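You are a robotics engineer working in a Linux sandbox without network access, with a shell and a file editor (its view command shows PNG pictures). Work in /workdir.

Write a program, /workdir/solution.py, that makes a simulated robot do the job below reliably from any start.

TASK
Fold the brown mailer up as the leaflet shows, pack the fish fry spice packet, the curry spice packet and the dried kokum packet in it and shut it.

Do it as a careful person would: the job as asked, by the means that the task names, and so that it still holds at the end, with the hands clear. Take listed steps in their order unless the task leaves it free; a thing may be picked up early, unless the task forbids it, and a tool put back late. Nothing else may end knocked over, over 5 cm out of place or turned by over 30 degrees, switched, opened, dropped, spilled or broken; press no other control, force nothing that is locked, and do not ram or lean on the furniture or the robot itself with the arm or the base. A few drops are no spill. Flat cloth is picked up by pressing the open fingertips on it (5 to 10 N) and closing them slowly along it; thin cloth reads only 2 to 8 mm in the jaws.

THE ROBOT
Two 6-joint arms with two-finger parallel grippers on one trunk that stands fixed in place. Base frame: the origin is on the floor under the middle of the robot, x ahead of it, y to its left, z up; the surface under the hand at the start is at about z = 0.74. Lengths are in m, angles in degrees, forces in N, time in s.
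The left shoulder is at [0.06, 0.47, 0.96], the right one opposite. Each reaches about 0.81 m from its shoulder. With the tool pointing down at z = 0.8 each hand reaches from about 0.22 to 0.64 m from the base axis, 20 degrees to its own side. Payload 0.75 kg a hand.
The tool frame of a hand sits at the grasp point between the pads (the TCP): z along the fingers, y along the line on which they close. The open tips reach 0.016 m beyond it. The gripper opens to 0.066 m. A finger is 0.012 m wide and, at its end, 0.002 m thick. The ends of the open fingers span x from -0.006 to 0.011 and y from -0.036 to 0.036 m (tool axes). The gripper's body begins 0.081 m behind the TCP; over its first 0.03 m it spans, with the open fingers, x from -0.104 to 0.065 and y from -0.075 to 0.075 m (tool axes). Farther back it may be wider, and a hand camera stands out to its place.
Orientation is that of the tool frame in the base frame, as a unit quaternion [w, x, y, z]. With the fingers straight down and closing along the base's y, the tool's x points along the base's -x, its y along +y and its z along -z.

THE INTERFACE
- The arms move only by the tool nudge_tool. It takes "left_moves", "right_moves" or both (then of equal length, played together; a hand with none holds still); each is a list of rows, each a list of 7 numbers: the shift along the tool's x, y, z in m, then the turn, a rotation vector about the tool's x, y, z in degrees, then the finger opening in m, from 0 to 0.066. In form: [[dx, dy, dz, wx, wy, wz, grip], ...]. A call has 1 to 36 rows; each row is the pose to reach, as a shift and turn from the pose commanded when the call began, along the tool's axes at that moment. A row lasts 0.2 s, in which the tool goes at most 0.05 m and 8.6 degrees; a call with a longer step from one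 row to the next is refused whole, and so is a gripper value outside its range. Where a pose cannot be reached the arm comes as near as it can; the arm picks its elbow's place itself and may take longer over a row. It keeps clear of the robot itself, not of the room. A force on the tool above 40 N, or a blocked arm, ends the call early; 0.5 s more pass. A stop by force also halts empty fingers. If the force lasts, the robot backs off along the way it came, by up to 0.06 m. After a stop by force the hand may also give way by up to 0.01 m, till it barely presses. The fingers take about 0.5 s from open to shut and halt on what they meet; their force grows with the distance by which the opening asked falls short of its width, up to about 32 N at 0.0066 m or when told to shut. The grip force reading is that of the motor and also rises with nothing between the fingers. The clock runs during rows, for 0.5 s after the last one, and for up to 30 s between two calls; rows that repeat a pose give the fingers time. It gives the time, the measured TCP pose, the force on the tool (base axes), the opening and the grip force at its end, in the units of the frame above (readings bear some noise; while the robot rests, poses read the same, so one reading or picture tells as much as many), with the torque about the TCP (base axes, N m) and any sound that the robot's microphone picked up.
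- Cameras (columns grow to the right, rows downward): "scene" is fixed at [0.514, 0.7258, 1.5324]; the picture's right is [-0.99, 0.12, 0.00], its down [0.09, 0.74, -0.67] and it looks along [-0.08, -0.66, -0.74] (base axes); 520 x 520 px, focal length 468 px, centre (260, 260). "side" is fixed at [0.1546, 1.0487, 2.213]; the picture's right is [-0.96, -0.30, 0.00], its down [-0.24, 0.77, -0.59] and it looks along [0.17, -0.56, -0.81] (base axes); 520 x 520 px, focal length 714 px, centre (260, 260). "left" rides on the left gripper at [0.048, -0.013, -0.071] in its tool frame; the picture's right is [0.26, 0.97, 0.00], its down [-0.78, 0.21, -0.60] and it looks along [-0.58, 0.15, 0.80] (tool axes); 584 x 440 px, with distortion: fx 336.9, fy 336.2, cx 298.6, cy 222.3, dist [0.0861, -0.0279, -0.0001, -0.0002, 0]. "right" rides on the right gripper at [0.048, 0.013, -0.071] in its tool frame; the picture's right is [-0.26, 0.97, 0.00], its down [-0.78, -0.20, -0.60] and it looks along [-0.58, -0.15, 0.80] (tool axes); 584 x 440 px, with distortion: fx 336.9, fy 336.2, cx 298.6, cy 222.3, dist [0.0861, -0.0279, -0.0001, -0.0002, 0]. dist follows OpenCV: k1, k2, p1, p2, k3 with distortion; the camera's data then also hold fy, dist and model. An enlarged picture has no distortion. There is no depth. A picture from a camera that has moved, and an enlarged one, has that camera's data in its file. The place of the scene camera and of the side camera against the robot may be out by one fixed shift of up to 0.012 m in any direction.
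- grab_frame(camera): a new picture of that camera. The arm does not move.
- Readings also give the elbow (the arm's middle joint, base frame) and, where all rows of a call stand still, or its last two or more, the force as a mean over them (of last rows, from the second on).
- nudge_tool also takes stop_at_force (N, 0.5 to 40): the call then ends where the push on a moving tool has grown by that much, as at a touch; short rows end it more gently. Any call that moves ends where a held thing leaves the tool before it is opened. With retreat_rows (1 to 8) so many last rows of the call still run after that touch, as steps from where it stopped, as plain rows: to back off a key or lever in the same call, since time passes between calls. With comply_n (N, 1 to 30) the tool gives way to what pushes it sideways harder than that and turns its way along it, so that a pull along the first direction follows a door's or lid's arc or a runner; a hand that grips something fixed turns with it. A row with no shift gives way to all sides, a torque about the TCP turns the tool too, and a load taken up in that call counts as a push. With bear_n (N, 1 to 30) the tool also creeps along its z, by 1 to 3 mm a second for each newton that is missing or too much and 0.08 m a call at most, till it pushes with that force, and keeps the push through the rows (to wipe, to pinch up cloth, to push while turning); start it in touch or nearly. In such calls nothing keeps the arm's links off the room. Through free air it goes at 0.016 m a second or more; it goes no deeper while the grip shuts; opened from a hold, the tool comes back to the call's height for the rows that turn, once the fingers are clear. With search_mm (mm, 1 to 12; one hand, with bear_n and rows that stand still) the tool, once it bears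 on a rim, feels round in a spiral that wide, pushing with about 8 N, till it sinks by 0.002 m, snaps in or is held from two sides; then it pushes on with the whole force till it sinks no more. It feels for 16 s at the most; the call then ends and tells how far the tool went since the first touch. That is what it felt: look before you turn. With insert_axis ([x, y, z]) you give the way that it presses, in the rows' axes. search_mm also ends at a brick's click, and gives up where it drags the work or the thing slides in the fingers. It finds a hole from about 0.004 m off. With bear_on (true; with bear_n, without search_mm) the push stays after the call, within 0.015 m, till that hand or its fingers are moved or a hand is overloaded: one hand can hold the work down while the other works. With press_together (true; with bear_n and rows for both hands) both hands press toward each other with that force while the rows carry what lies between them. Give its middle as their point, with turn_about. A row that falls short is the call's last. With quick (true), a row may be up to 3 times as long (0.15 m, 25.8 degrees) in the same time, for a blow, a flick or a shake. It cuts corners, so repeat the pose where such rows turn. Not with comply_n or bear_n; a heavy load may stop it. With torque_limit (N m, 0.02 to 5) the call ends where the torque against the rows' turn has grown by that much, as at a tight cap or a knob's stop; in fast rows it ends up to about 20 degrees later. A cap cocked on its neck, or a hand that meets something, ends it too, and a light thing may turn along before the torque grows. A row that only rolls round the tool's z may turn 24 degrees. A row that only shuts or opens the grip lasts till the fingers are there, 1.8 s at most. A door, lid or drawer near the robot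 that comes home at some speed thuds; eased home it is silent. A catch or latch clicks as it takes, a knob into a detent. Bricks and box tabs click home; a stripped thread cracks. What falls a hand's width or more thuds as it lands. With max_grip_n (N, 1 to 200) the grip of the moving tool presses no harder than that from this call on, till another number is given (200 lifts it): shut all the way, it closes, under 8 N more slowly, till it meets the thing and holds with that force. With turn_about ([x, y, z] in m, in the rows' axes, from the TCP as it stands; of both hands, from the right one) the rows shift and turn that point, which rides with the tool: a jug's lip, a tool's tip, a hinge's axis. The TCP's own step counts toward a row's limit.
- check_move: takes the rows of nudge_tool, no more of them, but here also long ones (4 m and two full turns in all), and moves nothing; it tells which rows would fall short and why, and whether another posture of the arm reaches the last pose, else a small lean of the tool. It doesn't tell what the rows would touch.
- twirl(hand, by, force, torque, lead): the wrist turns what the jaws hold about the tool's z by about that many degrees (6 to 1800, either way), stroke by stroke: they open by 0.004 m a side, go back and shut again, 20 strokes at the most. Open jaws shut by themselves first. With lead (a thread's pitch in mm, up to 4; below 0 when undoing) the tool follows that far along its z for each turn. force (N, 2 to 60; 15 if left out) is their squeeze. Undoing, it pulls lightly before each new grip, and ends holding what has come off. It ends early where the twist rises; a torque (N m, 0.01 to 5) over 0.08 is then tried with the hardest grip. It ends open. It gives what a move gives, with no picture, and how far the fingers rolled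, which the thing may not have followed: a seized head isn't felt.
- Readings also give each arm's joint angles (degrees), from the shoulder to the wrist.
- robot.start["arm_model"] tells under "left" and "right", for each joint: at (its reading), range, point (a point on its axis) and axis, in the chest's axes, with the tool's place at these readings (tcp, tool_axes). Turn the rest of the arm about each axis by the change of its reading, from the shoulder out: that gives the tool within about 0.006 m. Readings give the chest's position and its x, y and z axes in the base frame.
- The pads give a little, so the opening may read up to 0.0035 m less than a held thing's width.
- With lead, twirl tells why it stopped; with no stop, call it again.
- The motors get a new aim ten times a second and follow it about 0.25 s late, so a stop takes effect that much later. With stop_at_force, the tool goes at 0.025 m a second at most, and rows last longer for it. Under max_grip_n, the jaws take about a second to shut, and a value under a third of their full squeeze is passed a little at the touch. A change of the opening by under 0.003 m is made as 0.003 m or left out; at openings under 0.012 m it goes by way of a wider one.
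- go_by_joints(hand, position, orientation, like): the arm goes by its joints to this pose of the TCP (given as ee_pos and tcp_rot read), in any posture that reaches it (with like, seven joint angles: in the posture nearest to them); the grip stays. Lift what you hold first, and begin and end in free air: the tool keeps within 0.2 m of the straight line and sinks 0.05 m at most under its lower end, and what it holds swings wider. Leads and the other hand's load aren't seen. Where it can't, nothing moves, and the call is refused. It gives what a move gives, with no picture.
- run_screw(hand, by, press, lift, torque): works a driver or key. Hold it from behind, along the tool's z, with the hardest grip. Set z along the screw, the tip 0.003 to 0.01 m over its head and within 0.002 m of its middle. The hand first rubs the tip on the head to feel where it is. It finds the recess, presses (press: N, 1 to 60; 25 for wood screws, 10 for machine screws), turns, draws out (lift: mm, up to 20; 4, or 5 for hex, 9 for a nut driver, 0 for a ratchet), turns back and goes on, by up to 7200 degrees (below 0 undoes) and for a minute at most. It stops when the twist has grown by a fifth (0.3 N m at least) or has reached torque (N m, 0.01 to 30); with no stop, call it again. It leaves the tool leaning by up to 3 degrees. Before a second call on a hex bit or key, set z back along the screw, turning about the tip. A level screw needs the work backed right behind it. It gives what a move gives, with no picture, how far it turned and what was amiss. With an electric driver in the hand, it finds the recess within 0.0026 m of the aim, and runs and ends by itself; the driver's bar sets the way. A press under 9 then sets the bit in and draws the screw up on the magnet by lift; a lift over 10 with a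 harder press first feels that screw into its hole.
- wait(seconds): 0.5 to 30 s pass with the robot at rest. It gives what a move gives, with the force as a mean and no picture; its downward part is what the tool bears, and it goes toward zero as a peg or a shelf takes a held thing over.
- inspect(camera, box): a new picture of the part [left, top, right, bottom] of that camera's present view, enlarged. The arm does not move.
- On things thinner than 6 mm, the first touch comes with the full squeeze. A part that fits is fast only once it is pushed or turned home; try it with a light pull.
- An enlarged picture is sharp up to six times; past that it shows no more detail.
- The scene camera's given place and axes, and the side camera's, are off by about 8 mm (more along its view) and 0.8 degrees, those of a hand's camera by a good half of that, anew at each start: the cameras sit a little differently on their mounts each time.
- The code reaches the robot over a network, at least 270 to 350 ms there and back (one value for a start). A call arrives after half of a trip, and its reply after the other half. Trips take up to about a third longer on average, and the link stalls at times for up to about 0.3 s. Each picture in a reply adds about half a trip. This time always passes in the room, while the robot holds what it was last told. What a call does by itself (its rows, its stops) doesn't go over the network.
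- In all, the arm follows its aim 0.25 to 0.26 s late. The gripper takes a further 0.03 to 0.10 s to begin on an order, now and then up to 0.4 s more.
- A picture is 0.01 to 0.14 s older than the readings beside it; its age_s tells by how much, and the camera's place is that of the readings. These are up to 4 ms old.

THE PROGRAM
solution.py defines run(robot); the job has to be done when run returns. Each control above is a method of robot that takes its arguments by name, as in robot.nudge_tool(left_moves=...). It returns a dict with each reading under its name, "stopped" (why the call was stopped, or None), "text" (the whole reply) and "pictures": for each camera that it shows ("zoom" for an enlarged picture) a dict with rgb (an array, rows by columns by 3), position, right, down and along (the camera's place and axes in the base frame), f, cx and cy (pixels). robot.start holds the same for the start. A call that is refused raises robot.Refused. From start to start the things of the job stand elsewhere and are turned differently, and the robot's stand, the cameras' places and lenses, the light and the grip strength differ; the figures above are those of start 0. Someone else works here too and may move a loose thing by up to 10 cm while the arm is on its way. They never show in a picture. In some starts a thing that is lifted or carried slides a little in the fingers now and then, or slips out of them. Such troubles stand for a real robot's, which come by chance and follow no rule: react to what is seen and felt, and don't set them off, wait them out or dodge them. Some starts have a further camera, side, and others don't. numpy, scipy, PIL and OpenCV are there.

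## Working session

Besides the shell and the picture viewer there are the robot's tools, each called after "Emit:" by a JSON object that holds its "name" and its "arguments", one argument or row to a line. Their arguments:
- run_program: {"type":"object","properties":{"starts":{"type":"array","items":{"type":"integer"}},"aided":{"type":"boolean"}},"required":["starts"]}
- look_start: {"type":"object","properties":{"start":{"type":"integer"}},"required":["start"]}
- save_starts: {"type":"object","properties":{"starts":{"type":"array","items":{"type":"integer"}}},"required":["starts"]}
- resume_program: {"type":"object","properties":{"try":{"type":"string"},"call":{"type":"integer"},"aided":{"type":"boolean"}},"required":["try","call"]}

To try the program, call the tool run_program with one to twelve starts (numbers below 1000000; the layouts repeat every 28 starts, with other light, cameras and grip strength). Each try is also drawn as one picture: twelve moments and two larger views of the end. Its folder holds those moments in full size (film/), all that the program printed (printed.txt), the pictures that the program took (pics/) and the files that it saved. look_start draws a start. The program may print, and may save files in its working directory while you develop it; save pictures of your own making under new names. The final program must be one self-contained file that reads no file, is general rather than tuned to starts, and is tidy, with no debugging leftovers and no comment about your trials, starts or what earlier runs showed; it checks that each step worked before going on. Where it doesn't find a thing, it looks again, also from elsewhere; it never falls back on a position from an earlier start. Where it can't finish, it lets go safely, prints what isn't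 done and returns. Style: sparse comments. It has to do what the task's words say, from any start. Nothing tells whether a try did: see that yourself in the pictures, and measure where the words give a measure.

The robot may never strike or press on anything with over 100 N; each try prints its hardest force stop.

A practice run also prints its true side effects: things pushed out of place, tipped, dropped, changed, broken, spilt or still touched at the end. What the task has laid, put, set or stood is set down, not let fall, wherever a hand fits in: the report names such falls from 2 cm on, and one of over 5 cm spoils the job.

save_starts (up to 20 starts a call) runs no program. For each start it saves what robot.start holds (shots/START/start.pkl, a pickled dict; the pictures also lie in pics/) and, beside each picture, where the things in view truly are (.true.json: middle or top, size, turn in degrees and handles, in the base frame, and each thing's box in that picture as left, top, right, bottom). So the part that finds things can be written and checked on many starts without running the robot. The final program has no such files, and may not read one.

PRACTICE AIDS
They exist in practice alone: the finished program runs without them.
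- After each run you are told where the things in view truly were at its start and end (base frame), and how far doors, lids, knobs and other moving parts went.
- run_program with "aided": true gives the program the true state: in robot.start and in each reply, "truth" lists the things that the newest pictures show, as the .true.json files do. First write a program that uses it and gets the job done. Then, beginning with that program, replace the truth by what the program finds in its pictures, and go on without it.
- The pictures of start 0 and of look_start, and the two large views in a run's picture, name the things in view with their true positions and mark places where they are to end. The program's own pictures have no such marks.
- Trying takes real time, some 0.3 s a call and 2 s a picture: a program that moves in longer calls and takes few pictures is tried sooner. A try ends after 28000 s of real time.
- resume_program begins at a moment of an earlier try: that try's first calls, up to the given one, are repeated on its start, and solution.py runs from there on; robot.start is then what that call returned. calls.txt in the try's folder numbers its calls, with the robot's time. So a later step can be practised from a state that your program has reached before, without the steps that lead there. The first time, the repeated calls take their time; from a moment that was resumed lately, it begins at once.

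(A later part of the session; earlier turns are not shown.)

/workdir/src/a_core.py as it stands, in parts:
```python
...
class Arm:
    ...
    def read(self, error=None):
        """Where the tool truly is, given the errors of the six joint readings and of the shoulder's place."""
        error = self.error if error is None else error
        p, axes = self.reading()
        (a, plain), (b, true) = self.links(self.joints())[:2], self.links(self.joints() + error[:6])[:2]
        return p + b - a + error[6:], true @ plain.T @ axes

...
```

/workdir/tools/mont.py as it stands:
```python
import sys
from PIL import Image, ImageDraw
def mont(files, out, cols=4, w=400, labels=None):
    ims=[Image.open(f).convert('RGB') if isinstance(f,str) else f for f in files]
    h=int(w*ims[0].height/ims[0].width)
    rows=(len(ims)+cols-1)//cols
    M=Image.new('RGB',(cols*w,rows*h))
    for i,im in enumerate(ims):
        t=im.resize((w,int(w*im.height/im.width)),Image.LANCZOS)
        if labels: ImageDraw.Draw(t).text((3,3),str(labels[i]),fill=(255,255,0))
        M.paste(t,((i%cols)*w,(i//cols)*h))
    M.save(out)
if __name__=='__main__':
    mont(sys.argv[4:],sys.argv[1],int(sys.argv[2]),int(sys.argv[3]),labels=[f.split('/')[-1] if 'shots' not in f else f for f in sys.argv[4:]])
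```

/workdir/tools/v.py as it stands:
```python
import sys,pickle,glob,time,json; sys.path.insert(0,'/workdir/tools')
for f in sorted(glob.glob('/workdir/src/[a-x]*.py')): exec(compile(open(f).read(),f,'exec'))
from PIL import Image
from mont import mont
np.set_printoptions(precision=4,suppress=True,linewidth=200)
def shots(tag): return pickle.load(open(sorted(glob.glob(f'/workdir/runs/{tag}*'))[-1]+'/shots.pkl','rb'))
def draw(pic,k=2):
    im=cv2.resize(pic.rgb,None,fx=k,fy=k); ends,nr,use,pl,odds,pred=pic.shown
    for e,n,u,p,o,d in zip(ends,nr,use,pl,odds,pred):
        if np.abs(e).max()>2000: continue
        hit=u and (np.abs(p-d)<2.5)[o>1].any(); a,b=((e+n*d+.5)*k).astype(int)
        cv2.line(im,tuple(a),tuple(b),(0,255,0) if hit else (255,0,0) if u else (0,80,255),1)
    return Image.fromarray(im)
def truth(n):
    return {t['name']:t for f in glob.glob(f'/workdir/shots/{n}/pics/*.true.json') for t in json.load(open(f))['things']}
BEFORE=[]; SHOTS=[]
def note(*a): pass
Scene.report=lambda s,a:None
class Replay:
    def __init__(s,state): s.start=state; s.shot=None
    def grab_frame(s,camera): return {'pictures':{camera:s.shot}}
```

```bash
cd /workdir && grep -n "" runs/087_start38/notes.txt | cut -c1-200 | head -90
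```

```text
1:0 0s >> find
2:fingers 42
3:3 look l 147/m146 4 4 -2.6
4:5 look l 117/m94 3 6 0.7
5:7 look l 126 4 7 0.9
6:jump right False [-3.  4.  6.]
7:fingers 45
8:11 look r 144/m132 -1 4 -0.0
9:13 look r 147 -1 4 0.1
10:13 20s >> back_wall
11:jump left True [ 1. -3.  1.]
12:21 look l 134/m121 -4 4 -0.2
13:jump right True [ 2.  3. -6.]
14:27 look l 120 -2 4 -0.2
15:hold off [-0. -4.  5.]
16:32 pried -8.7/-1.5 0.8/-1.3 25.1/49.9 | 325 241 0 0/0 lwing=52
17:35 look l 35/30/32/m21/m15/m16 -3 5 -0.0 lwing=-4(22)?
18:40 pried -7.6/-0.9 9.8/-0.8 42.3/47.6 | 327 242 8 -1/5 lid=2 lwing=60 rbe=5 rfe=4 rout=5 rwing=3
19:43 look l 39/30/31/m20/m14/m15 -4 4 0.2 lwing=5(27)?
20:48 pried -8.3/-0.6 -2.7/-0.5 39.3/48.1 | 327 242 9 -1/5 lid=2 lwing=58 rbe=5 rfe=4 rout=5 rwing=4
21:51 look l 37/30/31 -4 4 0.0 lwing=4(28)?
22:56 pried -7.0/-0.7 2.5/-0.3 44.6/48.0 | 327 242 10 -1/6 lid=2 lwing=61 rbe=6 rfe=5 rout=6 rwing=4
23:59 look l 37/31/31 -4 3 -0.1 lwing=5(30)?
24:TROUBLE a flap stays flat on the table [('back_wall', 1048), ('raise_back', 1022), ('lift_flap', 976)]
25:60 98s >> trouble1
26:jump right False [-1.  1. -6.]
27:69 look l 126/126/37/8/31/m111/m110/m21/m13/m0 -4 3 0.3 lwing=21(30)
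28:69 114s >> back_wall1
29:jump left True [ 2. -4. -8.]
30:77 look l 122 -4 4 -0.1 lwing=9
31:jump right True [ 3. -1. -4.]
32:83 look l 122 -4 5 -0.1 lwing=8
33:hold off [ 2. -5.  5.]
34:88 pried -7.6/-0.3 1.0/-0.1 35.1/47.0 | 310 237 2 0/1 lwing=59
35:91 look l 38/31/32 -4 3 0.2 lwing=5(26)?
36:96 pried -8.7/-0.4 7.7/-0.3 41.6/47.5 | 310 236 10 0/6 lid=2 lwing=58 rbe=6 rfe=5 rout=6 rwing=4
37:99 look l 38/30/31 -3 3 -0.1 lwing=3(27)?
38:104 pried -8.3/-0.5 14.7/-0.2 43.1/49.5 | 310 236 11 0/6 lid=2 lwing=60 rbe=6 rfe=5 rout=6 rwing=4
39:107 look l 39/32/32 -4 3 -0.1 lwing=4(29)?
40:112 pried -8.6/-0.2 6.8/-0.4 44.8/51.7 | 310 237 10 0/6 lid=2 lwing=62 rbe=6 rfe=5 rout=6 rwing=4
41:115 look l 40/34/34 -4 3 -0.2 lwing=6(31)?
42:TROUBLE a flap stays flat on the table [('back_wall', 1048), ('raise_back', 1022), ('lift_flap', 976)]
43:116 190s >> trouble2
44:124 look l 126/124/26/23/23 -4 4 0.1 lwing=30(31)
45:124 205s >> back_wall2
46:129 look l 124 -4 5 0.1 lwing=26
47:hold off [-4. -3.  3.]
48:132 pinched 2.2 | 310 237 -1 0/0 lwing=43
49:134 farthest w 2.1 | 306 238 -1 2/0 back=89 lid=2 lwing=9
50:140 look l -4/106/109/m-2/m92/m95 -4 4 0.4 back=41(41) lwing=17
51:jump left True [ 2. -0.  0.]
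52:148 look l 104/m95 -5 3 0.4 back=37 lwing=17(21) rwing=4(1)
53:jump right True [-3.  1.  5.]
54:jump left True [-2. -2.  1.]
55:157 look l 122 -4 5 -0.1 back=38 lbe=6 lwing=17? rwing=4(1)
56:jump right True [-6.  2.  0.]
57:162 look l 124 -3 4 -0.1 back=37(38) tuck=-3 lbe=6 lwing=17? rwing=5(1)
58:hold off [-3. -0.  4.]
59:165 pinched 1.9 | 401 233 -1 -5/0 back=39 lwing=22
60:167 farthest w 3.7 | 394 236 -1 -1/0 back=151 lbe=-36 lid=-64 lwing=-19 rbe=-36 rwing=-19
61:173 look l 74/124/124/m51/m110/m114 -4 3 -0.0 back=80(79) lid=-31(-30) lbe=-11 lwing=-11(-2)? rbe=-19(-18) rwing=-7(-8)
62:173 307s >> front_wall2
63:178 look l 142 -3 4 -0.2 back=82(79) lid=-35(-30) lbe=-11? lwing=-10? rbe=-22(-18) rwing=-7(-8)
64:hold off [ 1. -2.  5.]
65:183 pried -7.6/-0.0 -4.6/0.4 27.3/42.8 | 398 229 -1 -4/0 back=79 lfe=63 rbe=-18 rwing=-8
66:186 look l 111/112/112 -4 4 0.0 back=82(79) lid=-36(-30)? lfe=29(29) lbe=-11? lwing=-11? rbe=-20(-18) rwing=-7(-8)?
67:189 pinched 2.1 | 398 229 -1 -4/0 back=79 lfe=48 rbe=-18 rwing=-8
68:190 farthest w 8.5 | 403 229 1 -7/1 back=79 front=36 lfe=47 rbe=-18 rout=2 rwing=-8
69:195 look l 66/98 -5 3 0.2 front=17(15) back=80(79) lid=-32(-30) lfe=29(29) lbe=-19 lwing=-11? rbe=-20(-18) rwing=-7(-8)
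70:199 look l 123 -5 3 0.2 front=16(15) back=80(79) lid=-33(-30) lfe=29(29) lbe=-19 lwing=-11? rbe=-20(-18) rwing=-6(-8)
71:hold off [ 1. -1.  5.]
72:205 front held | 404 224 -1 -8/0 back=79 front=135 lbe=-18 lid=-31 rbe=-18 rfe=-14 rwing=-8
73:209 look l -48/-55/8/91/m15/m97/m103/m105 -5 3 0.5 front=82(79) back=79(78) lid=-32(-31) lfe=8(10) lbe=-19 lwing=-9(-2)? rfe=-4(-1) rbe=-19(-18) rwing=-7(-8)
74:212 386s >> hold_front2
75:214 look l 151/m134 -5 4 0.7 front=82 back=79 lid=-32 lfe=11(10) lbe=-18 lwing=-9(-2)? rfe=-8(-1) rbe=-19(-18) rwing=-8(-8)
76:217 front pinched 2.6 | 403 229 0 -9/0 back=77 front=90 lfe=10 lwing=-2 rbe=-18 rwing=-8
77:219 look l 118/m105 -4 3 0.2 front=90(89) back=78(77) lid=-32 lfe=12(10) lbe=-17 lwing=-9(-2)? rfe=-4(-1) rbe=-18(-18) rwing=-8(-8)
78:219 395s >> left_ears2
79:222 flap pinched 3.4 | 403 225 0 -9/0 back=77 front=90 lbe=-18 lfe=172 rbe=-18
80:223 flap free | 403 224 0 -9/0 back=77 front=90 lbe=-18 lfe=93 rbe=-18
81:225 look l 140 -4 4 0.1 front=90(90) back=78(77) lid=-33 lfe=97(93) lbe=-17 lwing=-10(-2)? rbe=-19(-18) rwing=-6(-8)
82:228 flap pinched 3.5 | 402 223 -1 -10/0 back=89 front=91 lbe=172 lfe=93 lwing=-10 rbe=-18
83:229 flap free | 402 223 -1 -10/0 back=83 front=91 lbe=94 lfe=93 lwing=-4 rbe=-18
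84:231 look l 157 -3 4 0.7 front=90(91) back=83(83) lid=-33(-33) tuck=-3? lfe=96(93) lbe=96 lwing=-10(-4)? rbe=-18(-18) rwing=-7(-8)
85:231 420s >> left_side2
86:233 look l 34/25/26/23/130/139/141 -3 2 0.5 front=88(91) back=84(83) lid=-34(-33) tuck=-4? lfe=93(93) lbe=95(94) lout=-3 ltop=4? lwing=-10 rbe=-20(-18) rwing=-7(-8)
87:238 pried -7.8/-0.1 1.9/0.3 22.9/49.4 | 402 223 -1 -10/0 back=83 front=91 lbe=94 lfe=93 lin=32 ltop=14 rbe=-18
88:241 look l 65/65/65 -1 0 0.6 front=89(91) back=84(83) lid=-34(-33) tuck=-4? lfe=93(93) lbe=94 ltop=4? lin=12(12)? lwing=-11 rbe=-19(-18)? rwing=-6(-8)?
89:244 rolled | 403 223 -1 -10/0 back=83 front=91 lbe=90 lfe=93 lin=135 lout=90 ltop=18 lwing=-4 rbe=-18
90:244 449s >> left_latch2
```

```bash
cd /workdir && cat tools/ov.py; cat tools/pk.py; grep -n "look" runs/087_start38/notes.txt | head -12; grep -c look runs/087_start6/notes.txt; grep "look" runs/087_start6/notes.txt | grep -n "^20[06] "
```

```text
# ov.py RUN i j ... : overlay of looks (index into before.pkl, negative from the end) refitted with the present code
exec(open('/workdir/tools/v.py').read())
def relook(tag,i,edit=None,**kw):
    d=sorted(glob.glob(f'/workdir/runs/{tag}*'))[-1]; S=pickle.load(open(d+'/shots.pkl','rb')); B=pickle.load(open(d+'/before.pkl','rb'))[i]; s=S[B['shot']]
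    rp=Replay(s['r']); rp.shot=s['pic']; rig=Rig(rp); sc=Scene(rig); sc.x,sc.cov=B['x'].copy(),B['cov'].copy(); sc.mounted={rig.left,rig.right}
    if edit: edit(sc)
    arm=getattr(rig,s['cam']); sc.level=dict(B.get('level') or {s['cam']:{'066':.305,'005':.3}.get(tag[:3],.26 if s['cam']=='left' else .33)})
    sc.found=sc.look(arm,**{**B.get('guesses',{}),**kw}); return sc,s
if __name__=='__main__':
    ims=[]
    for i in sys.argv[2:]:
        sc,s=relook(sys.argv[1],int(i)); ims.append(draw(sc.picture)); print(s['n'],round(sc.score),sc.pose,{k:round(v) for k,v in sc.angles.items() if abs(v)>2})
    mont(ims,'/workdir/view/m1.png',min(2,len(ims)),760,sys.argv[2:])
# pk.py RUN:CALL:name ... : packet outlines in recorded pictures
exec(open('/workdir/tools/v.py').read())
ims=[]
for a in sys.argv[1:]:
    tag,n,name=a.split(':'); s=[s for s in shots(tag) if s['n']>=int(n) and s['box'] is None][0]; pic=Picture(s['pic']); im=pic.rgb.copy(); name=[k for k in PACKETS if k.startswith(name)][0]
    for o in packet_outlines(pic,name,.22): im[o[:,1].astype(int),o[:,0].astype(int)]=(0,255,0)
    ims.append(Image.fromarray(im))
mont(ims,'/workdir/view/m1.png',2,700,sys.argv[1:])
3:3 look l 147/m146 4 4 -2.6
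4:5 look l 117/m94 3 6 0.7
5:7 look l 126 4 7 0.9
8:11 look r 144/m132 -1 4 -0.0
9:13 look r 147 -1 4 0.1
12:21 look l 134/m121 -4 4 -0.2
14:27 look l 120 -2 4 -0.2
17:35 look l 35/30/32/m21/m15/m16 -3 5 -0.0 lwing=-4(22)?
19:43 look l 39/30/31/m20/m14/m15 -4 4 0.2 lwing=5(27)?
21:51 look l 37/30/31 -4 4 0.0 lwing=4(28)?
23:59 look l 37/31/31 -4 3 -0.1 lwing=5(30)?
27:69 look l 126/126/37/8/31/m111/m110/m21/m13/m0 -4 3 0.3 lwing=21(30)
54
29:200 look r 143 -2 -3 -0.1 front=90(90) back=89(88) lid=-32 lfe=89(90) lbe=89(90) lout=89(90) ltop=90(94) lin=90(87) lwing=-3(-3) rfe=97(94) rbe=-16 rwing=-10?
30:206 look r 24/22/19/m80/m82/m111 -2 -1 -0.3 front=90(90) back=90(90) lid=-30 tuck=-5 lfe=89(90) lbe=89(90) lout=89(90) ltop=91(94) lin=90(86) lwing=-3(-3) rfe=96 rbe=94 rwing=-10(-8)?
```

```bash
cd /workdir && python3 tools/ov.py 087_start38 7 8 && cp view/m1.png view/m2.png && python3 tools/ov.py 087_start6 28 29
```

```text
35 35 [ 0.3217  0.2456 -0.0489] {'lwing': -4}
43 39 [ 0.3231  0.2461 -0.8339] {'lwing': 5}
200 143 [ 0.3797  0.2414 -2.1291] {'front': 90, 'back': 89, 'lid': -32, 'tuck': -2, 'lfe': 89, 'lbe': 89, 'lout': 89, 'ltop': 90, 'lin': 90, 'lwing': -3, 'rfe': 97, 'rbe': -16, 'rwing': -10}
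206 111 [ 0.3678  0.2432 -8.2811] {'front': 90, 'back': 90, 'lid': -30, 'tuck': -5, 'lfe': 89, 'lbe': 89, 'lout': 89, 'ltop': 91, 'lin': 90, 'lwing': -3, 'rfe': 96, 'rbe': 94, 'rwing': -10}
```

View /workdir/view/m2.png

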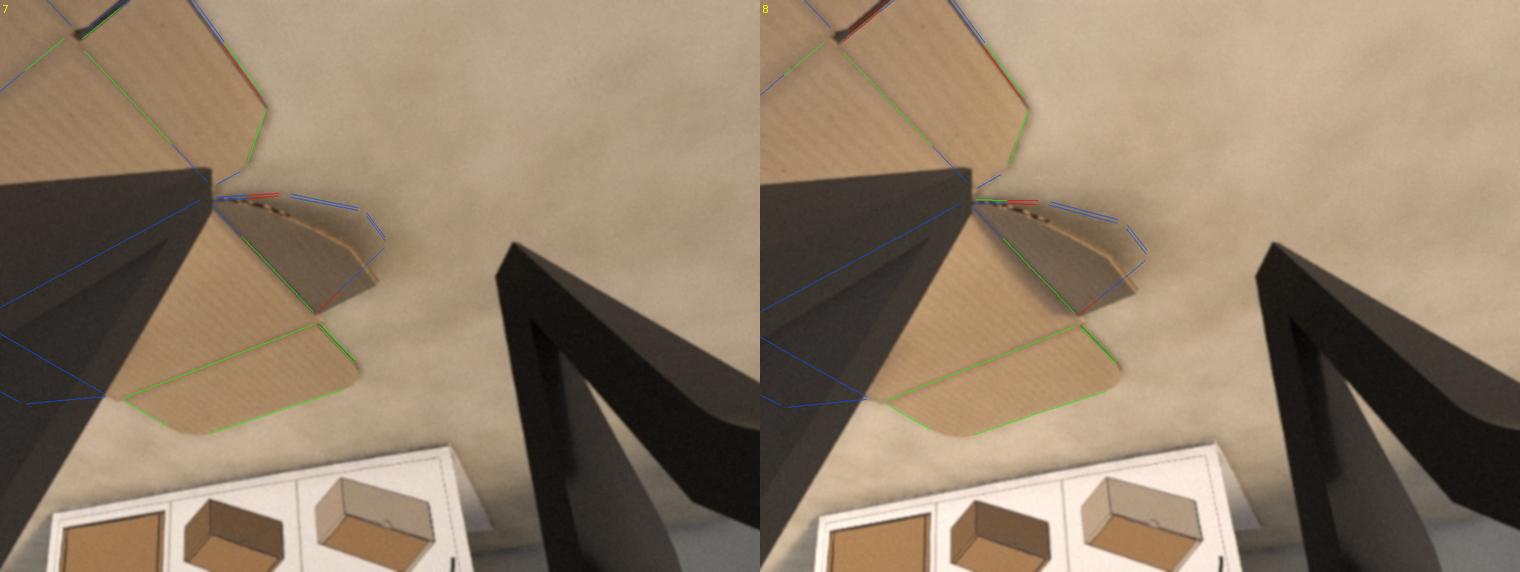

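View /workdir/view/m1.png

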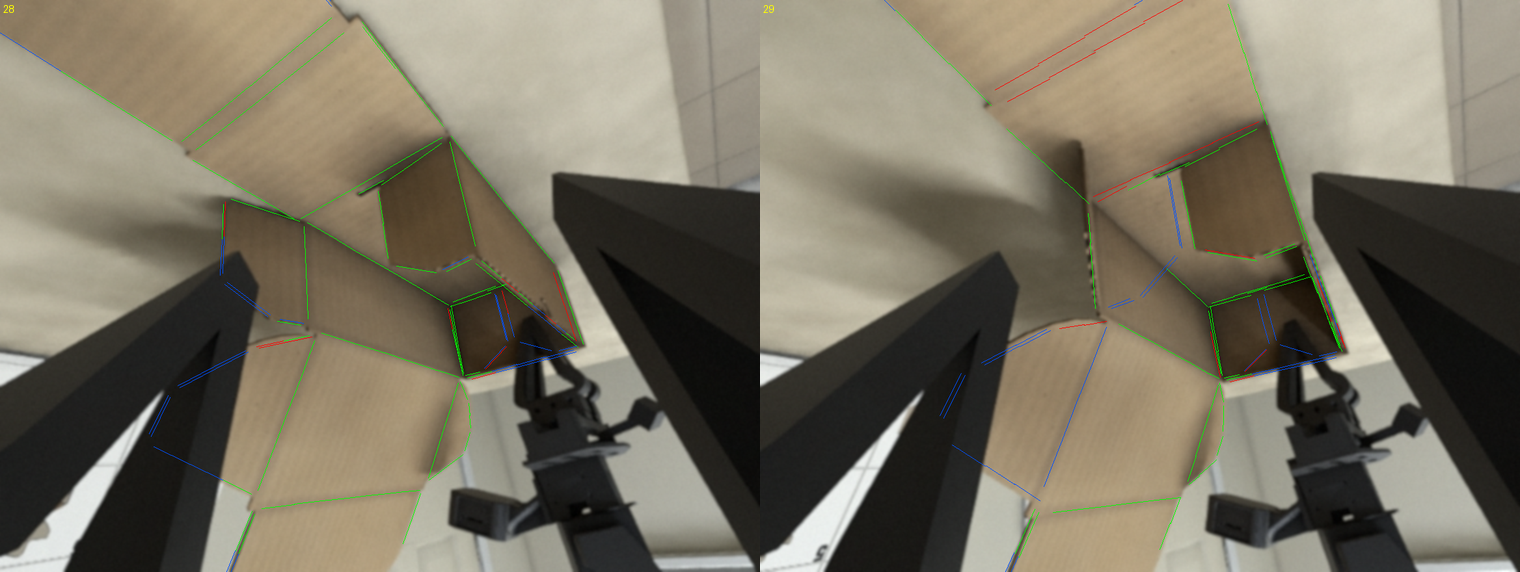

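```bash
cd /workdir && nproc && free -g | head -2 && for f in tools/*.py; do echo "$f: $(head -1 $f | cut -c1-150)"; done; cat tools/v.py
```

```text
2
               total        used        free      shared  buff/cache   available
Mem:               3           0           3           0           0           3
tools/b.py: import numpy as np, cv2, pickle, time
tools/backs.py: import sys,glob,re
tools/c.py: # clearances of designed poses, in the mailer's frame
tools/cover.py: exec(open('/workdir/tools/c.py').read())
tools/dry.py: import sys,pickle,json,glob,os,numpy as np
tools/ev.py: # ev.py RUN... : refit every recorded look with the present code; print misses against the truth
tools/lay.py: import sys; sys.path.insert(0,'/workdir/tools')
tools/model.py: import sys; sys.path.insert(0,'/workdir/tools')
tools/mont.py: import sys
tools/moved.py: import sys,glob,pickle,numpy as np
tools/ortho.py: import sys,pickle; sys.path.insert(0,'/workdir/tools')
tools/ov.py: # ov.py RUN i j ... : overlay of looks (index into before.pkl, negative from the end) refitted with the present code
tools/pk.py: # pk.py RUN:CALL:name ... : packet outlines in recorded pictures
tools/plot.py: import numpy as np,cv2
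tools/rep.py: def rep(f,*pairs):
tools/ser.py: # series of true angles per call: ser.py RUN name... 
tools/slides.py: import sys,glob,re
tools/sv.py: import pickle,sys,glob; sys.path.insert(0,'/workdir/tools')
tools/tab.py: import pickle,sys,glob,numpy as np
tools/tips.py: # tips.py RUN arm first last panel...: fingertips in the true mailer frame and in panels' blank coordinates
tools/top.py: import pickle,json,glob,numpy as np,cv2
tools/trays.py: import sys,glob,pickle,numpy as np
tools/v.py: import sys,pickle,glob,time,json; sys.path.insert(0,'/workdir/tools')
tools/wings.py: import sys,glob,re
import sys,pickle,glob,time,json; sys.path.insert(0,'/workdir/tools')
for f in sorted(glob.glob('/workdir/src/[a-x]*.py')): exec(compile(open(f).read(),f,'exec'))
from PIL import Image
from mont import mont
np.set_printoptions(precision=4,suppress=True,linewidth=200)
def shots(tag): return pickle.load(open(sorted(glob.glob(f'/workdir/runs/{tag}*'))[-1]+'/shots.pkl','rb'))
def draw(pic,k=2):
    im=cv2.resize(pic.rgb,None,fx=k,fy=k); ends,nr,use,pl,odds,pred=pic.shown
    for e,n,u,p,o,d in zip(ends,nr,use,pl,odds,pred):
        if np.abs(e).max()>2000: continue
        hit=u and (np.abs(p-d)<2.5)[o>1].any(); a,b=((e+n*d+.5)*k).astype(int)
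        cv2.line(im,tuple(a),tuple(b),(0,255,0) if hit else (255,0,0) if u else (0,80,255),1)
    return Image.fromarray(im)
def truth(n):
    return {t['name']:t for f in glob.glob(f'/workdir/shots/{n}/pics/*.true.json') for t in json.load(open(f))['things']}
BEFORE=[]; SHOTS=[]
def note(*a): pass
Scene.report=lambda s,a:None
class Replay:
    def __init__(s,state): s.start=state; s.shot=None
    def grab_frame(s,camera): return {'pictures':{camera:s.shot}}
```

```bash
cd /workdir && cat tools/ev.py; ls runs | grep -E "^0(7[4-9]|8)" | tr '\n' ' '; du -sh runs; df -h /workdir | tail -1
```

```text
# ev.py RUN... : refit every recorded look with the present code; print misses against the truth
exec(open('/workdir/tools/ov.py').read().split("if __name__")[0])
def one(a):
    tag,i=a; d=sorted(glob.glob(f'/workdir/runs/{tag}*'))[-1]
    def edit(sc):
        T=pickle.load(open(d+'/shots.pkl','rb'))[pickle.load(open(d+'/before.pkl','rb'))[i]['shot']]['T']; sd=np.sqrt(np.diag(sc.cov))
        for k,n in enumerate(sc.CREASES):
            if n in T and abs(sc.x[33+k]-T[n]['now'])>2*sd[33+k]+2: sc.x[33+k]=T[n]['now']
    sc,s=relook(tag,i,edit); T=s['T']; sd=dict(zip(sc.CREASES,np.sqrt(np.diag(sc.cov))[33:])); G=pickle.load(open(d+'/before.pkl','rb'))[i].get('guesses',{})
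    E={n:(a-T[n]['now'],sd[n]) for n,a in sc.angles.items() if n in T and (sd[n]>.25 or n in G)}
    return tag,i,sc.scores,E,G
if __name__=='__main__':
    from multiprocessing import Pool
    J=[(t,i) for t in sys.argv[1:] for i in range(len(pickle.load(open(sorted(glob.glob(f'/workdir/runs/{t}*'))[-1]+'/before.pkl','rb'))))]
    t0=time.time(); R=Pool(2).map(one,J); A=[]
    for tag,i,sc,E,G in R:
        bad={n:'%+.0f~%.0f'%e for n,e in E.items() if abs(e[0])>6 and (n in G or abs(e[0])>3*e[1])}; A+=[abs(e[0]) for n,e in E.items()]
        if bad: print(tag,i,sc,list(G),bad)
    print(len(R),'looks, mean score %.0f, angle error mean %.2f median %.2f, %.0f s'%(np.mean([max(float(x.strip('m')) for x in r[2]) for r in R]),np.mean(A),np.median(A),time.time()-t0))
074_start13 075_start20 076_start20 077_start20 078_start20 079_start0 079_start13 079_start17 079_start18 079_start21 079_start22 079_start23 079_start24 079_start26 079_start27 079_start5 079_start7 080_start13 080_start17 080_start2 080_start21 080_start22 080_start23 080_start25 080_start26 080_start27 080_start6 081_start13 082_start13 082_start17 082_start2 082_start21 083_start25 084_start25 085_start25 086_start25 087_start13 087_start29 087_start31 087_start32 087_start36 087_start37 087_start38 087_start43 087_start47 087_start48 087_start53 087_start6 5.6G	runs
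/dev/vda        252G  7.2G   75G   9% /
```

```bash
cd /workdir && cat > tools/latches.py <<'EOF'
import sys,glob,re
for pre in sys.argv[1:]:
  for d in sorted(glob.glob('/workdir/runs/'+pre+'*')):
    L=open(d+'/notes.txt').read().splitlines(); stage=None; out=[]
    for l in L:
        if '>>' in l: stage=l.split()[-1]; 
        if stage and 'latch' in stage and '>>' in l: out.append('\n      '+stage+':')
        if stage and 'latch' in stage and re.search(r'^\d+ pressed',l):
            g=lambda n:(re.search(r'\b'+n+r'=(-?\d+)',l) or [0,'?'])[1]
            s=stage[0]; out.append('[b%s f%s t%s i%s e%s%s]'%(g('back'),g('front'),g(s+'top'),g(s+'in'),g(s+'be'),'*' if 'click 0' not in l else ''))
    print(d.split('/')[-1],*out)
EOF
python3 tools/latches.py 079 080 087 | cut -c1-330
```

```text
079_start0 
      left_latch: [b82 f90 t70 i107 e90] [b82 f89 t86 i94 e89*] 
      right_latch: [b? f? t95 i86 e90*]
079_start13 
      left_latch2: [b81 f89 t80 i100 e90] [b88 f89 t95 i86 e89*] 
      right_latch: [b? f? t95 i85 e90*]
079_start17 
      left_latch1: [b82 f89 t70 i109 e90] [b87 f89 t95 i86 e89*] 
      right_latch: [b? f? t95 i86 e90*]
079_start18 
      left_latch: [b82 f90 t82 i98 e90*] 
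      right_latch: [b? f? t95 i86 e90*]
079_start21 
      left_latch1: [b82 f89 t70 i108 e90] [b88 f89 t95 i86 e89*] 
      right_latch: [b? f? t95 i86 e90*]
079_start22 
      left_latch1: [b83 f90 t71 i104 e90] [b87 f89 t95 i86 e89*] 
      right_latch: [b? f? t95 i86 e90*]
079_start23 
      left_latch: [b82 f90 t84 i97 e90*] 
      right_latch: [b? f? t95 i86 e90*]
079_start24 
      left_latch: [b82 f90 t84 i96 e89*] 
      right_latch: [b? f? t95 i86 e90*]
079_start26 
      left_latch1: [b82 f90 t70 i109 e90] [b88 f89 t95 i86 e89*] 
      right_latch: [b? f? t95 i86 e90*]
079_start27 
      left_latch2: [b83 f89 t71 i105 e89] [b87 f89 t95 i86 e89*] 
      right_latch: [b? f? t95 i86 e90*]
079_start5 
      left_latch: [b83 f90 t70 i106 e90] [b88 f90 t95 i86 e89*] 
      right_latch: [b? f? t95 i86 e90*]
079_start7 
      left_latch: [b87 f90 t95 i85 e89*] 
      right_latch: [b? f? t95 i86 e90*]
080_start13
080_start17 
      left_latch1: [b81 f89 t82 i99 e90*] 
      right_latch: [b? f? t95 i86 e90*]
080_start2 
      left_latch2: [b82 f89 t84 i96 e89*] 
      right_latch: [b? f? t95 i86 e90*]
080_start21 
      left_latch1: [b83 f90 t70 i108 e90] [b88 f90 t95 i86 e89*] 
      right_latch: [b? f? t95 i86 e90*]
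080_start22 
      left_latch: [b82 f89 t70 i107 e90] [b82 f89 t86 i94 e89*] 
      right_latch: [b? f? t95 i85 e90*]
080_start23 
      left_latch: [b83 f89 t70 i108 e90] [b87 f89 t95 i86 e89*] 
      right_latch: [b? f? t95 i86 e90*]
080_start25 
      left_latch: [b81 f89 t77 i103 e90] [b81 f89 t80 i100 e90*] 
      right_latch: [b? f? t95 i86 e90*]
080_start26 
      left_latch1: [b82 f90 t70 i108 e90] [b87 f90 t95 i86 e89*] 
      right_latch: [b? f? t95 i86 e90*]
080_start27 
      left_latch: [b83 f90 t70 i106 e89] [b86 f89 t95 i86 e89*] 
      right_latch: [b? f? t95 i85 e90*]
080_start6 
      left_latch1: [b79 f89 t66 i111 e89] [b80 f89 t68 i112 e90] [b80 f88 t69 i110 e89] [b80 f88 t67 i113 e90] [b79 f89 t59 i119 e90] [b79 f90 t59 i119 e90] [b79 f90 t60 i119 e90] [b79 f90 t61 i119 e90] [b78 f90 t59 i120 e90] [b78 f90 t60 i120 e90] 
      left_latch2: [b76 f88 t55 i116 e89] [b76 f88 t55 i118 e90] [b76 f88 t57 i116 e89] [b77 f88 t58 i118 e90] [b77 f89 t60 i116 e90] [b78 f89 t61 i117 e90] [b78 f89 t59 i120 e90] [b78 f89 t60 i119 e90] [b78 f90 t59 i120 e90] [b78 f90 t60 i120 e90] [b78 f90 t60 i119 e90] [b79 f90 t60 i119 e90] [b79 f90 t60 i119 e90] 
      left_latch3: [b72 f88 t66 i112 e90] [b72 f88 t69 i111 e90] [b71 f88 t73 i107 e89] [b71 f88 t80 i100 e90]
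087_start13 
      left_latch: [b82 f90 t70 i108 e90] [b82 f90 t70 i108 e90] [b81 f89 t72 i108 e90] [b81 f89 t72 i108 e90] [b80 f89 t70 i110 e90] [b80 f89 t70 i110 e90] [b80 f90 t68 i111 e90] [b80 f90 t69 i111 e90] [b80 f90 t67 i113 e90] [b80 f90 t67 i112 e90] [b80 f90 t66 i114 e90] [b80 f90 t66 i114 e90] [b79 f90 t65 i115 e90] [b80 f90 t65 
      left_latch1: [b79 f88 t66 i113 e90] [b80 f88 t68 i112 e90] [b80 f88 t71 i109 e89] [b80 f87 t73 i107 e89] [b81 f88 t80 i100 e90*] 
      right_latch: [b? f? t95 i86 e90*]
087_start29 
      left_latch1: [b77 f90 t60 i116 e90] [b78 f90 t61 i117 e90] [b78 f90 t63 i114 e90] [b79 f89 t64 i116 e90] [b79 f89 t64 i113 e90] [b79 f89 t65 i114 e90] [b79 f90 t60 i119 e90] [b79 f89 t61 i119 e90] [b78 f89 t58 i120 e90] [b78 f89 t60 i119 e90] [b78 f90 t58 i120 e90] [b78 f90 t60 i119 e90] [b78 f90 t58 i120 e90] [b78 f90 t60
      left_latch2: [b72 f89 t68 i111 e90] [b72 f88 t71 i109 e89] [b71 f88 t79 i102 e90] [b70 f88 t81 i99 e90*] 
      right_latch: [b? f89 t91 i90 e89*]
087_start31 
      left_latch1: [b80 f89 t71 i109 e90] [b80 f89 t73 i107 e89] [b81 f89 t77 i103 e90] [b81 f88 t80 i100 e90*] 
      right_latch: [b? f? t95 i86 e90*]
087_start32 
      left_latch1: [b75 f89 t53 i117 e89] [b76 f89 t54 i118 e90] [b76 f88 t55 i116 e89] [b76 f88 t56 i118 e90] [b77 f89 t56 i117 e90] [b77 f89 t58 i118 e90] [b77 f88 t59 i115 e90] [b78 f88 t60 i117 e90] [b78 f89 t60 i114 e90] [b78 f89 t61 i117 e90] [b78 f89 t62 i114 e90] [b78 f89 t63 i116 e90] [b78 f89 t63 i113 e90] [b79 f89 t64
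      left_latch2: [b71 f89 t70 i108 e90] [b71 f89 t77 i104 e90] [b70 f89 t80 i100 e90] [b70 f89 t82 i98 e90*] 
      right_latch: [b? f90 t82 i98 e89*]
087_start36 
      left_latch: [b82 f90 t88 i93 e89*] 
      right_latch: [b? f? t95 i86 e90*]
087_start37 
      left_latch: [b83 f89 t72 i101 e89] [b87 f89 t91 i89 e89*] 
      right_latch: [b? f? t95 i86 e90*]
087_start38 
      left_latch2: [b83 f90 t70 i107 e90] [b87 f90 t90 i90 e89*] 
      right_latch: [b? f? t95 i86 e90*]
087_start43 
      left_latch: [b83 f88 t70 i108 e90] [b86 f88 t92 i88 e89*] 
      right_latch1: [b? f? t95 i86 e90*]
087_start47 
      left_latch1: [b76 f88 t55 i117 e89] [b76 f88 t56 i119 e90] [b77 f89 t56 i122 e90] [b77 f89 t56 i121 e90] [b77 f89 t56 i121 e90] [b77 f90 t56 i122 e90] [b77 f90 t56 i122 e90] [b77 f90 t56 i122 e90] 
      left_latch2: [b72 f89 t70 i106 e90] [b71 f89 t72 i108 e89] [b71 f89 t80 i100 e90] [b70 f89 t81 i99 e90*]
087_start48 
      left_latch: [b81 f90 t70 i108 e90] [b81 f89 t79 i101 e90] 
      right_latch: [b? f? t95 i86 e90*]
087_start53 
      left_latch: [b82 f88 t85 i95 e89*] 
      right_latch: [b? f? t95 i85 e90*]
087_start6 
      left_latch: [b83 f89 t71 i104 e89] [b87 f89 t95 i86 e89*]
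```

```bash
cd /workdir && for s in 13 37 48; do echo == $s; sed -n '/>> left_side$/,/>> \(right_ears\|trouble\)/p' runs/087_start$s/notes.txt | head -34 | sed -E 's/(lbe|lfe|rbe|rwing|lwing|lid|tuck|rfe)=-?[0-9]+(\(-?[0-9]+\))?\??( |$)//g; s/\[ +/[/g; s/ +/ /g' | cut -c1-190; done
```

```text
== 13
139 271s >> left_side
141 look l 30/15/13/14/112/120/119 0 0 0.2 front=90(90) back=83(83) lin=4(1)? 
146 pried -6.6/1.8 0.5/1.7 25.0/50.1 | 395 223 -1 -8/0 back=83 front=91 lin=30 ltop=18 
149 look l 65/67/64 2 -0 0.3 front=91(91) back=84(83) lin=12(10)? 
152 rolled | 395 223 -1 -8/0 back=82 front=91 lin=76 lout=90 ltop=82 
152 299s >> left_latch
154 pinched up [-18.4 107.6 13.8] low [-18.4 99.2 13.8] F [3. -0. 0.] click 0 | 395 223 0 -8/0 back=82 front=90 lin=111 lout=90 ltop=69 
156 pushed up [-23.3 119. 19. ] low [-23.5 99.4 19. ] F [-1. -6. -4.] click 0 | 394 225 0 -7/0 back=82 front=90 lin=110 lout=90 ltop=70 
157 dragged up [-21.3 119.1 11.3] low [-21.4 99.5 11.3] F [-0. -5. 4.] click 0 | 394 224 -1 -7/0 back=82 front=90 lin=109 lout=90 ltop=71 
159 hover up [31.3 105. 88.9] low [-9.6 92.7 67.4] F [-1. -6. 1.] click 0 | 394 225 -1 -7/0 back=82 front=90 lin=99 lout=89 ltop=68 
160 landed up [29.9 105.7 80.3] low [-11.4 93.4 58.4] F [-2. -4. 8.] click 0 | 394 225 -1 -7/0 back=82 front=90 lin=109 lout=90 ltop=69 
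161 closed up [31.3 101.9 79.3] low [-10.9 93.3 57.3] F [-0. -7. 4.] click 0 | 394 225 -1 -7/0 back=82 front=90 lin=109 lout=90 ltop=70 
162 pressed up [31.6 102.1 78.1] low [-11.6 93.3 55.1] F [-6. -6. 30.] click 0 | 394 225 -1 -7/0 back=82 front=90 lin=108 lout=90 ltop=70 
163 closed up [29.5 100.6 77.8] low [-12.7 95.4 55.8] F [1. -10. -1.] click 0 | 391 227 0 -5/0 back=82 front=90 lin=109 lout=90 ltop=69 
164 pressed up [29.7 100.7 76.4] low [-14. 95.3 53.3] F [-7. -6. 29.] click 0 | 391 228 -1 -5/0 back=82 front=90 lin=108 lout=90 ltop=70 
168 pinched up [-17. 110.5 14.1] low [-16.8 102.1 14.1] F [5. 3. 0.] click 0 | 390 228 0 -5/0 back=81 front=90 lin=111 lout=90 ltop=69 
170 pushed up [-20.2 121.2 19.8] low [-20.3 101.6 19.8] F [2. -6. -3.] click 0 | 390 228 0 -5/0 back=81 front=90 lin=111 lout=90 ltop=70 
171 dragged up [-20.4 121.1 11.7] low [-20.4 101.9 11.7] F [-1. -4. 3.] click 0 | 390 228 -1 -5/0 back=81 front=90 lin=110 lout=90 ltop=70 
173 hover up [32.6 111.2 90. ] low [-10. 96.2 67.6] F [0. -3. 0.] click 0 | 390 228 0 -5/0 back=81 front=90 lin=109 lout=90 ltop=70 
174 landed up [32.4 111.2 79.7] low [-10.7 96.4 57.3] F [-1. -4. 3.] click 0 | 390 228 -1 -5/0 back=81 front=90 lin=109 lout=90 ltop=71 
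175 closed up [31.6 105.9 77.5] low [-10.4 97.6 55.9] F [0. -6. 2.] click 0 | 389 229 0 -4/0 back=81 front=90 lin=109 lout=90 ltop=71 
176 pressed up [30. 108. 71.7] low [-13.1 99. 49.4] F [-1. -8. 23.] click 0 | 386 231 -1 -2/0 back=81 front=89 lin=108 lout=90 ltop=72 
177 closed up [30.4 105. 76.8] low [-11.7 99.6 55.1] F [1. -7. -2.] click 0 | 386 231 0 -2/0 back=81 front=89 lin=108 lout=90 ltop=72 
178 pressed up [19.2 109.5 56.3] low [-23.4 103.2 36. ] F [1. -7. 1.] click 0 | 380 235 0 1/0 back=81 front=89 lin=108 lout=90 ltop=72 
182 pinched up [-17.2 111.7 13.7] low [-17. 103.3 13.7] F [4. 2. 0.] click 0 | 388 229 0 -4/0 back=81 front=90 lin=111 lout=90 ltop=69 
184 pushed up [-20.6 122.2 20.6] low [-20.6 101.2 20.6] F [1. -4. -3.] click 0 | 388 229 0 -4/0 back=80 front=90 lin=110 lout=90 ltop=69 
185 dragged up [-21.1 123.4 11. ] low [-21. 102.4 11. ] F [1. -3. 3.] click 0 | 388 229 -1 -4/0 back=80 front=90 lin=110 lout=90 ltop=70 
187 hover up [31.4 103.3 90.4] low [-9.9 92.6 68.6] F [-2. -4. 2.] click 0 | 388 229 -1 -4/0 back=80 front=90 lin=92 lout=88 ltop=51 
188 landed up [30.7 106.6 79.7] low [-10.8 96.1 58.1] F [0. -4. 2.] click 0 | 388 229 -1 -4/0 back=81 front=90 lin=110 lout=90 ltop=65 
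189 closed up [31.2 105.8 78.4] low [-10.7 97.3 56.7] F [0. -5. 2.] click 0 | 388 229 0 -4/0 back=81 front=90 lin=112 lout=90 ltop=68 
190 pressed up [30.4 107.6 71.9] low [-13. 98.4 49.4] F [-3. -6. 20.] click 0 | 386 230 -1 -3/0 back=80 front=89 lin=110 lout=90 ltop=70 
191 closed up [30.1 105. 77.5] low [-11.9 99.7 55.8] F [1. -6. -2.] click 0 | 385 231 0 -2/0 back=80 front=89 lin=110 lout=90 ltop=70 
192 pressed up [20. 108. 57.6] low [-22.6 101.5 37.3] F [-2. -7. 2.] click 0 | 381 234 0 0/0 back=80 front=89 lin=110 lout=90 ltop=70 
196 pinched up [-16.6 111.9 13.3] low [-16.4 103.5 13.3] F [6. 2. 1.] click 0 | 387 229 0 -4/0 back=80 front=90 lin=112 lout=90 ltop=68 
== 37
152 296s >> left_side
154 look l 52/28/34/33/142/149/148 -5 1 -0.1 front=88(90) back=84(83) ltop=3? lin=4? 
159 pried -6.7/-0.6 -0.0/-1.2 20.8/49.5 | 410 218 -1 -7/0 back=83 front=90 lin=28 ltop=18 
162 look l 83/83/85 -4 -0 -0.2 front=88(90) back=84(83) ltop=7? lin=9(9)? 
165 rolled | 411 217 -1 -7/0 back=83 front=90 lin=135 lout=90 ltop=19 
165 325s >> left_latch
167 pinched up [-18.9 107. 12.9] low [-18.9 98.7 12.9] F [3. -2. 0.] click 0 | 410 218 0 -7/0 back=83 front=90 lin=122 lout=90 ltop=58 
169 pushed up [-21.8 117.8 19.3] low [-21.9 98.6 19.3] F [1. -6. -5.] click 0 | 409 219 0 -6/0 back=83 front=90 lin=122 lout=90 ltop=56 
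170 dragged up [-21.3 118.5 12.1] low [-21.3 99.1 12.1] F [0. -5. 4.] click 0 | 409 219 -1 -6/0 back=83 front=90 lin=120 lout=90 ltop=60 
172 hover up [30.7 102.7 90.4] low [-10.9 90. 68.7] F [-2. -7. 2.] click 0 | 409 219 -1 -6/0 back=83 front=89 lin=98 lout=86 ltop=35 
173 landed up [30.1 104.1 79.1] low [-11.5 92. 57.4] F [-1. -6. 4.] click 0 | 409 219 -1 -6/0 back=83 front=89 lin=126 lout=90 ltop=43 
174 closed up [31.2 100.9 78. ] low [-10.9 92.5 55.9] F [-0. -8. 3.] click 0 | 409 219 -1 -6/0 back=83 front=89 lin=124 lout=90 ltop=48 
175 pressed up [31.3 100.3 75.1] low [-12.3 92.2 52.4] F [-3. -9. 24.] click 0 | 409 220 -1 -6/0 back=83 front=89 lin=101 lout=90 ltop=72 
176 closed up [29.8 100.5 76.4] low [-13.1 95. 54.4] F [0. -9. -4.] click 0 | 409 220 0 -6/0 back=83 front=89 lin=111 lout=90 ltop=69 
177 pressed up [29.7 99.8 72.6] low [-14. 94.6 50.2] F [-3. -10. 21.] click 1 | 408 220 -1 -6/0 back=87 front=89 lin=89 lout=90 ltop=91 
182 359s >> right_ears
== 48
138 267s >> left_side
140 look l 28/10/20/16/126/140/144 3 1 0.4 front=89(90) back=83(82) lin=3(1)? 
145 pried -6.2/0.3 1.3/0.4 23.4/48.4 | 403 221 -1 -11/0 back=82 front=90 lin=32 ltop=15 
148 look l 74/76/76 3 -0 0.6 front=89(90) back=84(82) lin=13(12)? 
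151 rolled | 403 221 -1 -11/0 back=80 front=90 lin=132 lout=90 ltop=21 
151 296s >> left_latch
153 pinched up [-17.4 106.4 14. ] low [-17.4 98.2 13.9] F [2. -1. -0.] click 0 | 403 222 0 -11/0 back=81 front=90 lin=122 lout=90 ltop=58 
155 pushed up [-20.6 116.8 18.5] low [-20.8 97.7 18.5] F [0. -6. -5.] click 0 | 402 222 0 -10/0 back=81 front=90 lin=122 lout=90 ltop=57 
156 dragged up [-21.9 117.2 11. ] low [-22. 98.1 11.1] F [-2. -5. 5.] click 0 | 402 223 -1 -10/0 back=81 front=90 lin=120 lout=90 ltop=60 
158 hover up [29.4 100.7 88.9] low [-12.3 88. 66.9] F [-5. -7. 4.] click 0 | 402 223 -1 -10/0 back=81 front=90 lin=109 lout=88 ltop=34 
159 landed up [31.5 102.6 80.2] low [-10.1 90.5 58.5] F [-3. -7. 4.] click 0 | 402 223 -1 -10/0 back=81 front=90 lin=124 lout=90 ltop=45 
160 closed up [32.3 100.8 79.5] low [-9.7 92. 57.3] F [-2. -7. 6.] click 0 | 402 223 -1 -10/0 back=81 front=90 lin=122 lout=90 ltop=54 
161 pressed up [32.7 100.6 77.3] low [-10.4 92.1 54.3] F [-8. -8. 32.] click 0 | 402 223 -1 -10/0 back=81 front=90 lin=108 lout=90 ltop=70 
162 closed up [31.6 98.8 77.9] low [-11. 93.5 55.6] F [1. -9. -2.] click 0 | 402 224 0 -10/0 back=81 front=90 lin=111 lout=90 ltop=69 
163 pressed up [31.5 98.9 75.8] low [-12. 93.8 52.8] F [-3. -10. 26.] click 0 | 402 224 -1 -10/0 back=81 front=89 lin=101 lout=90 ltop=79 
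168 330s >> right_ears
```

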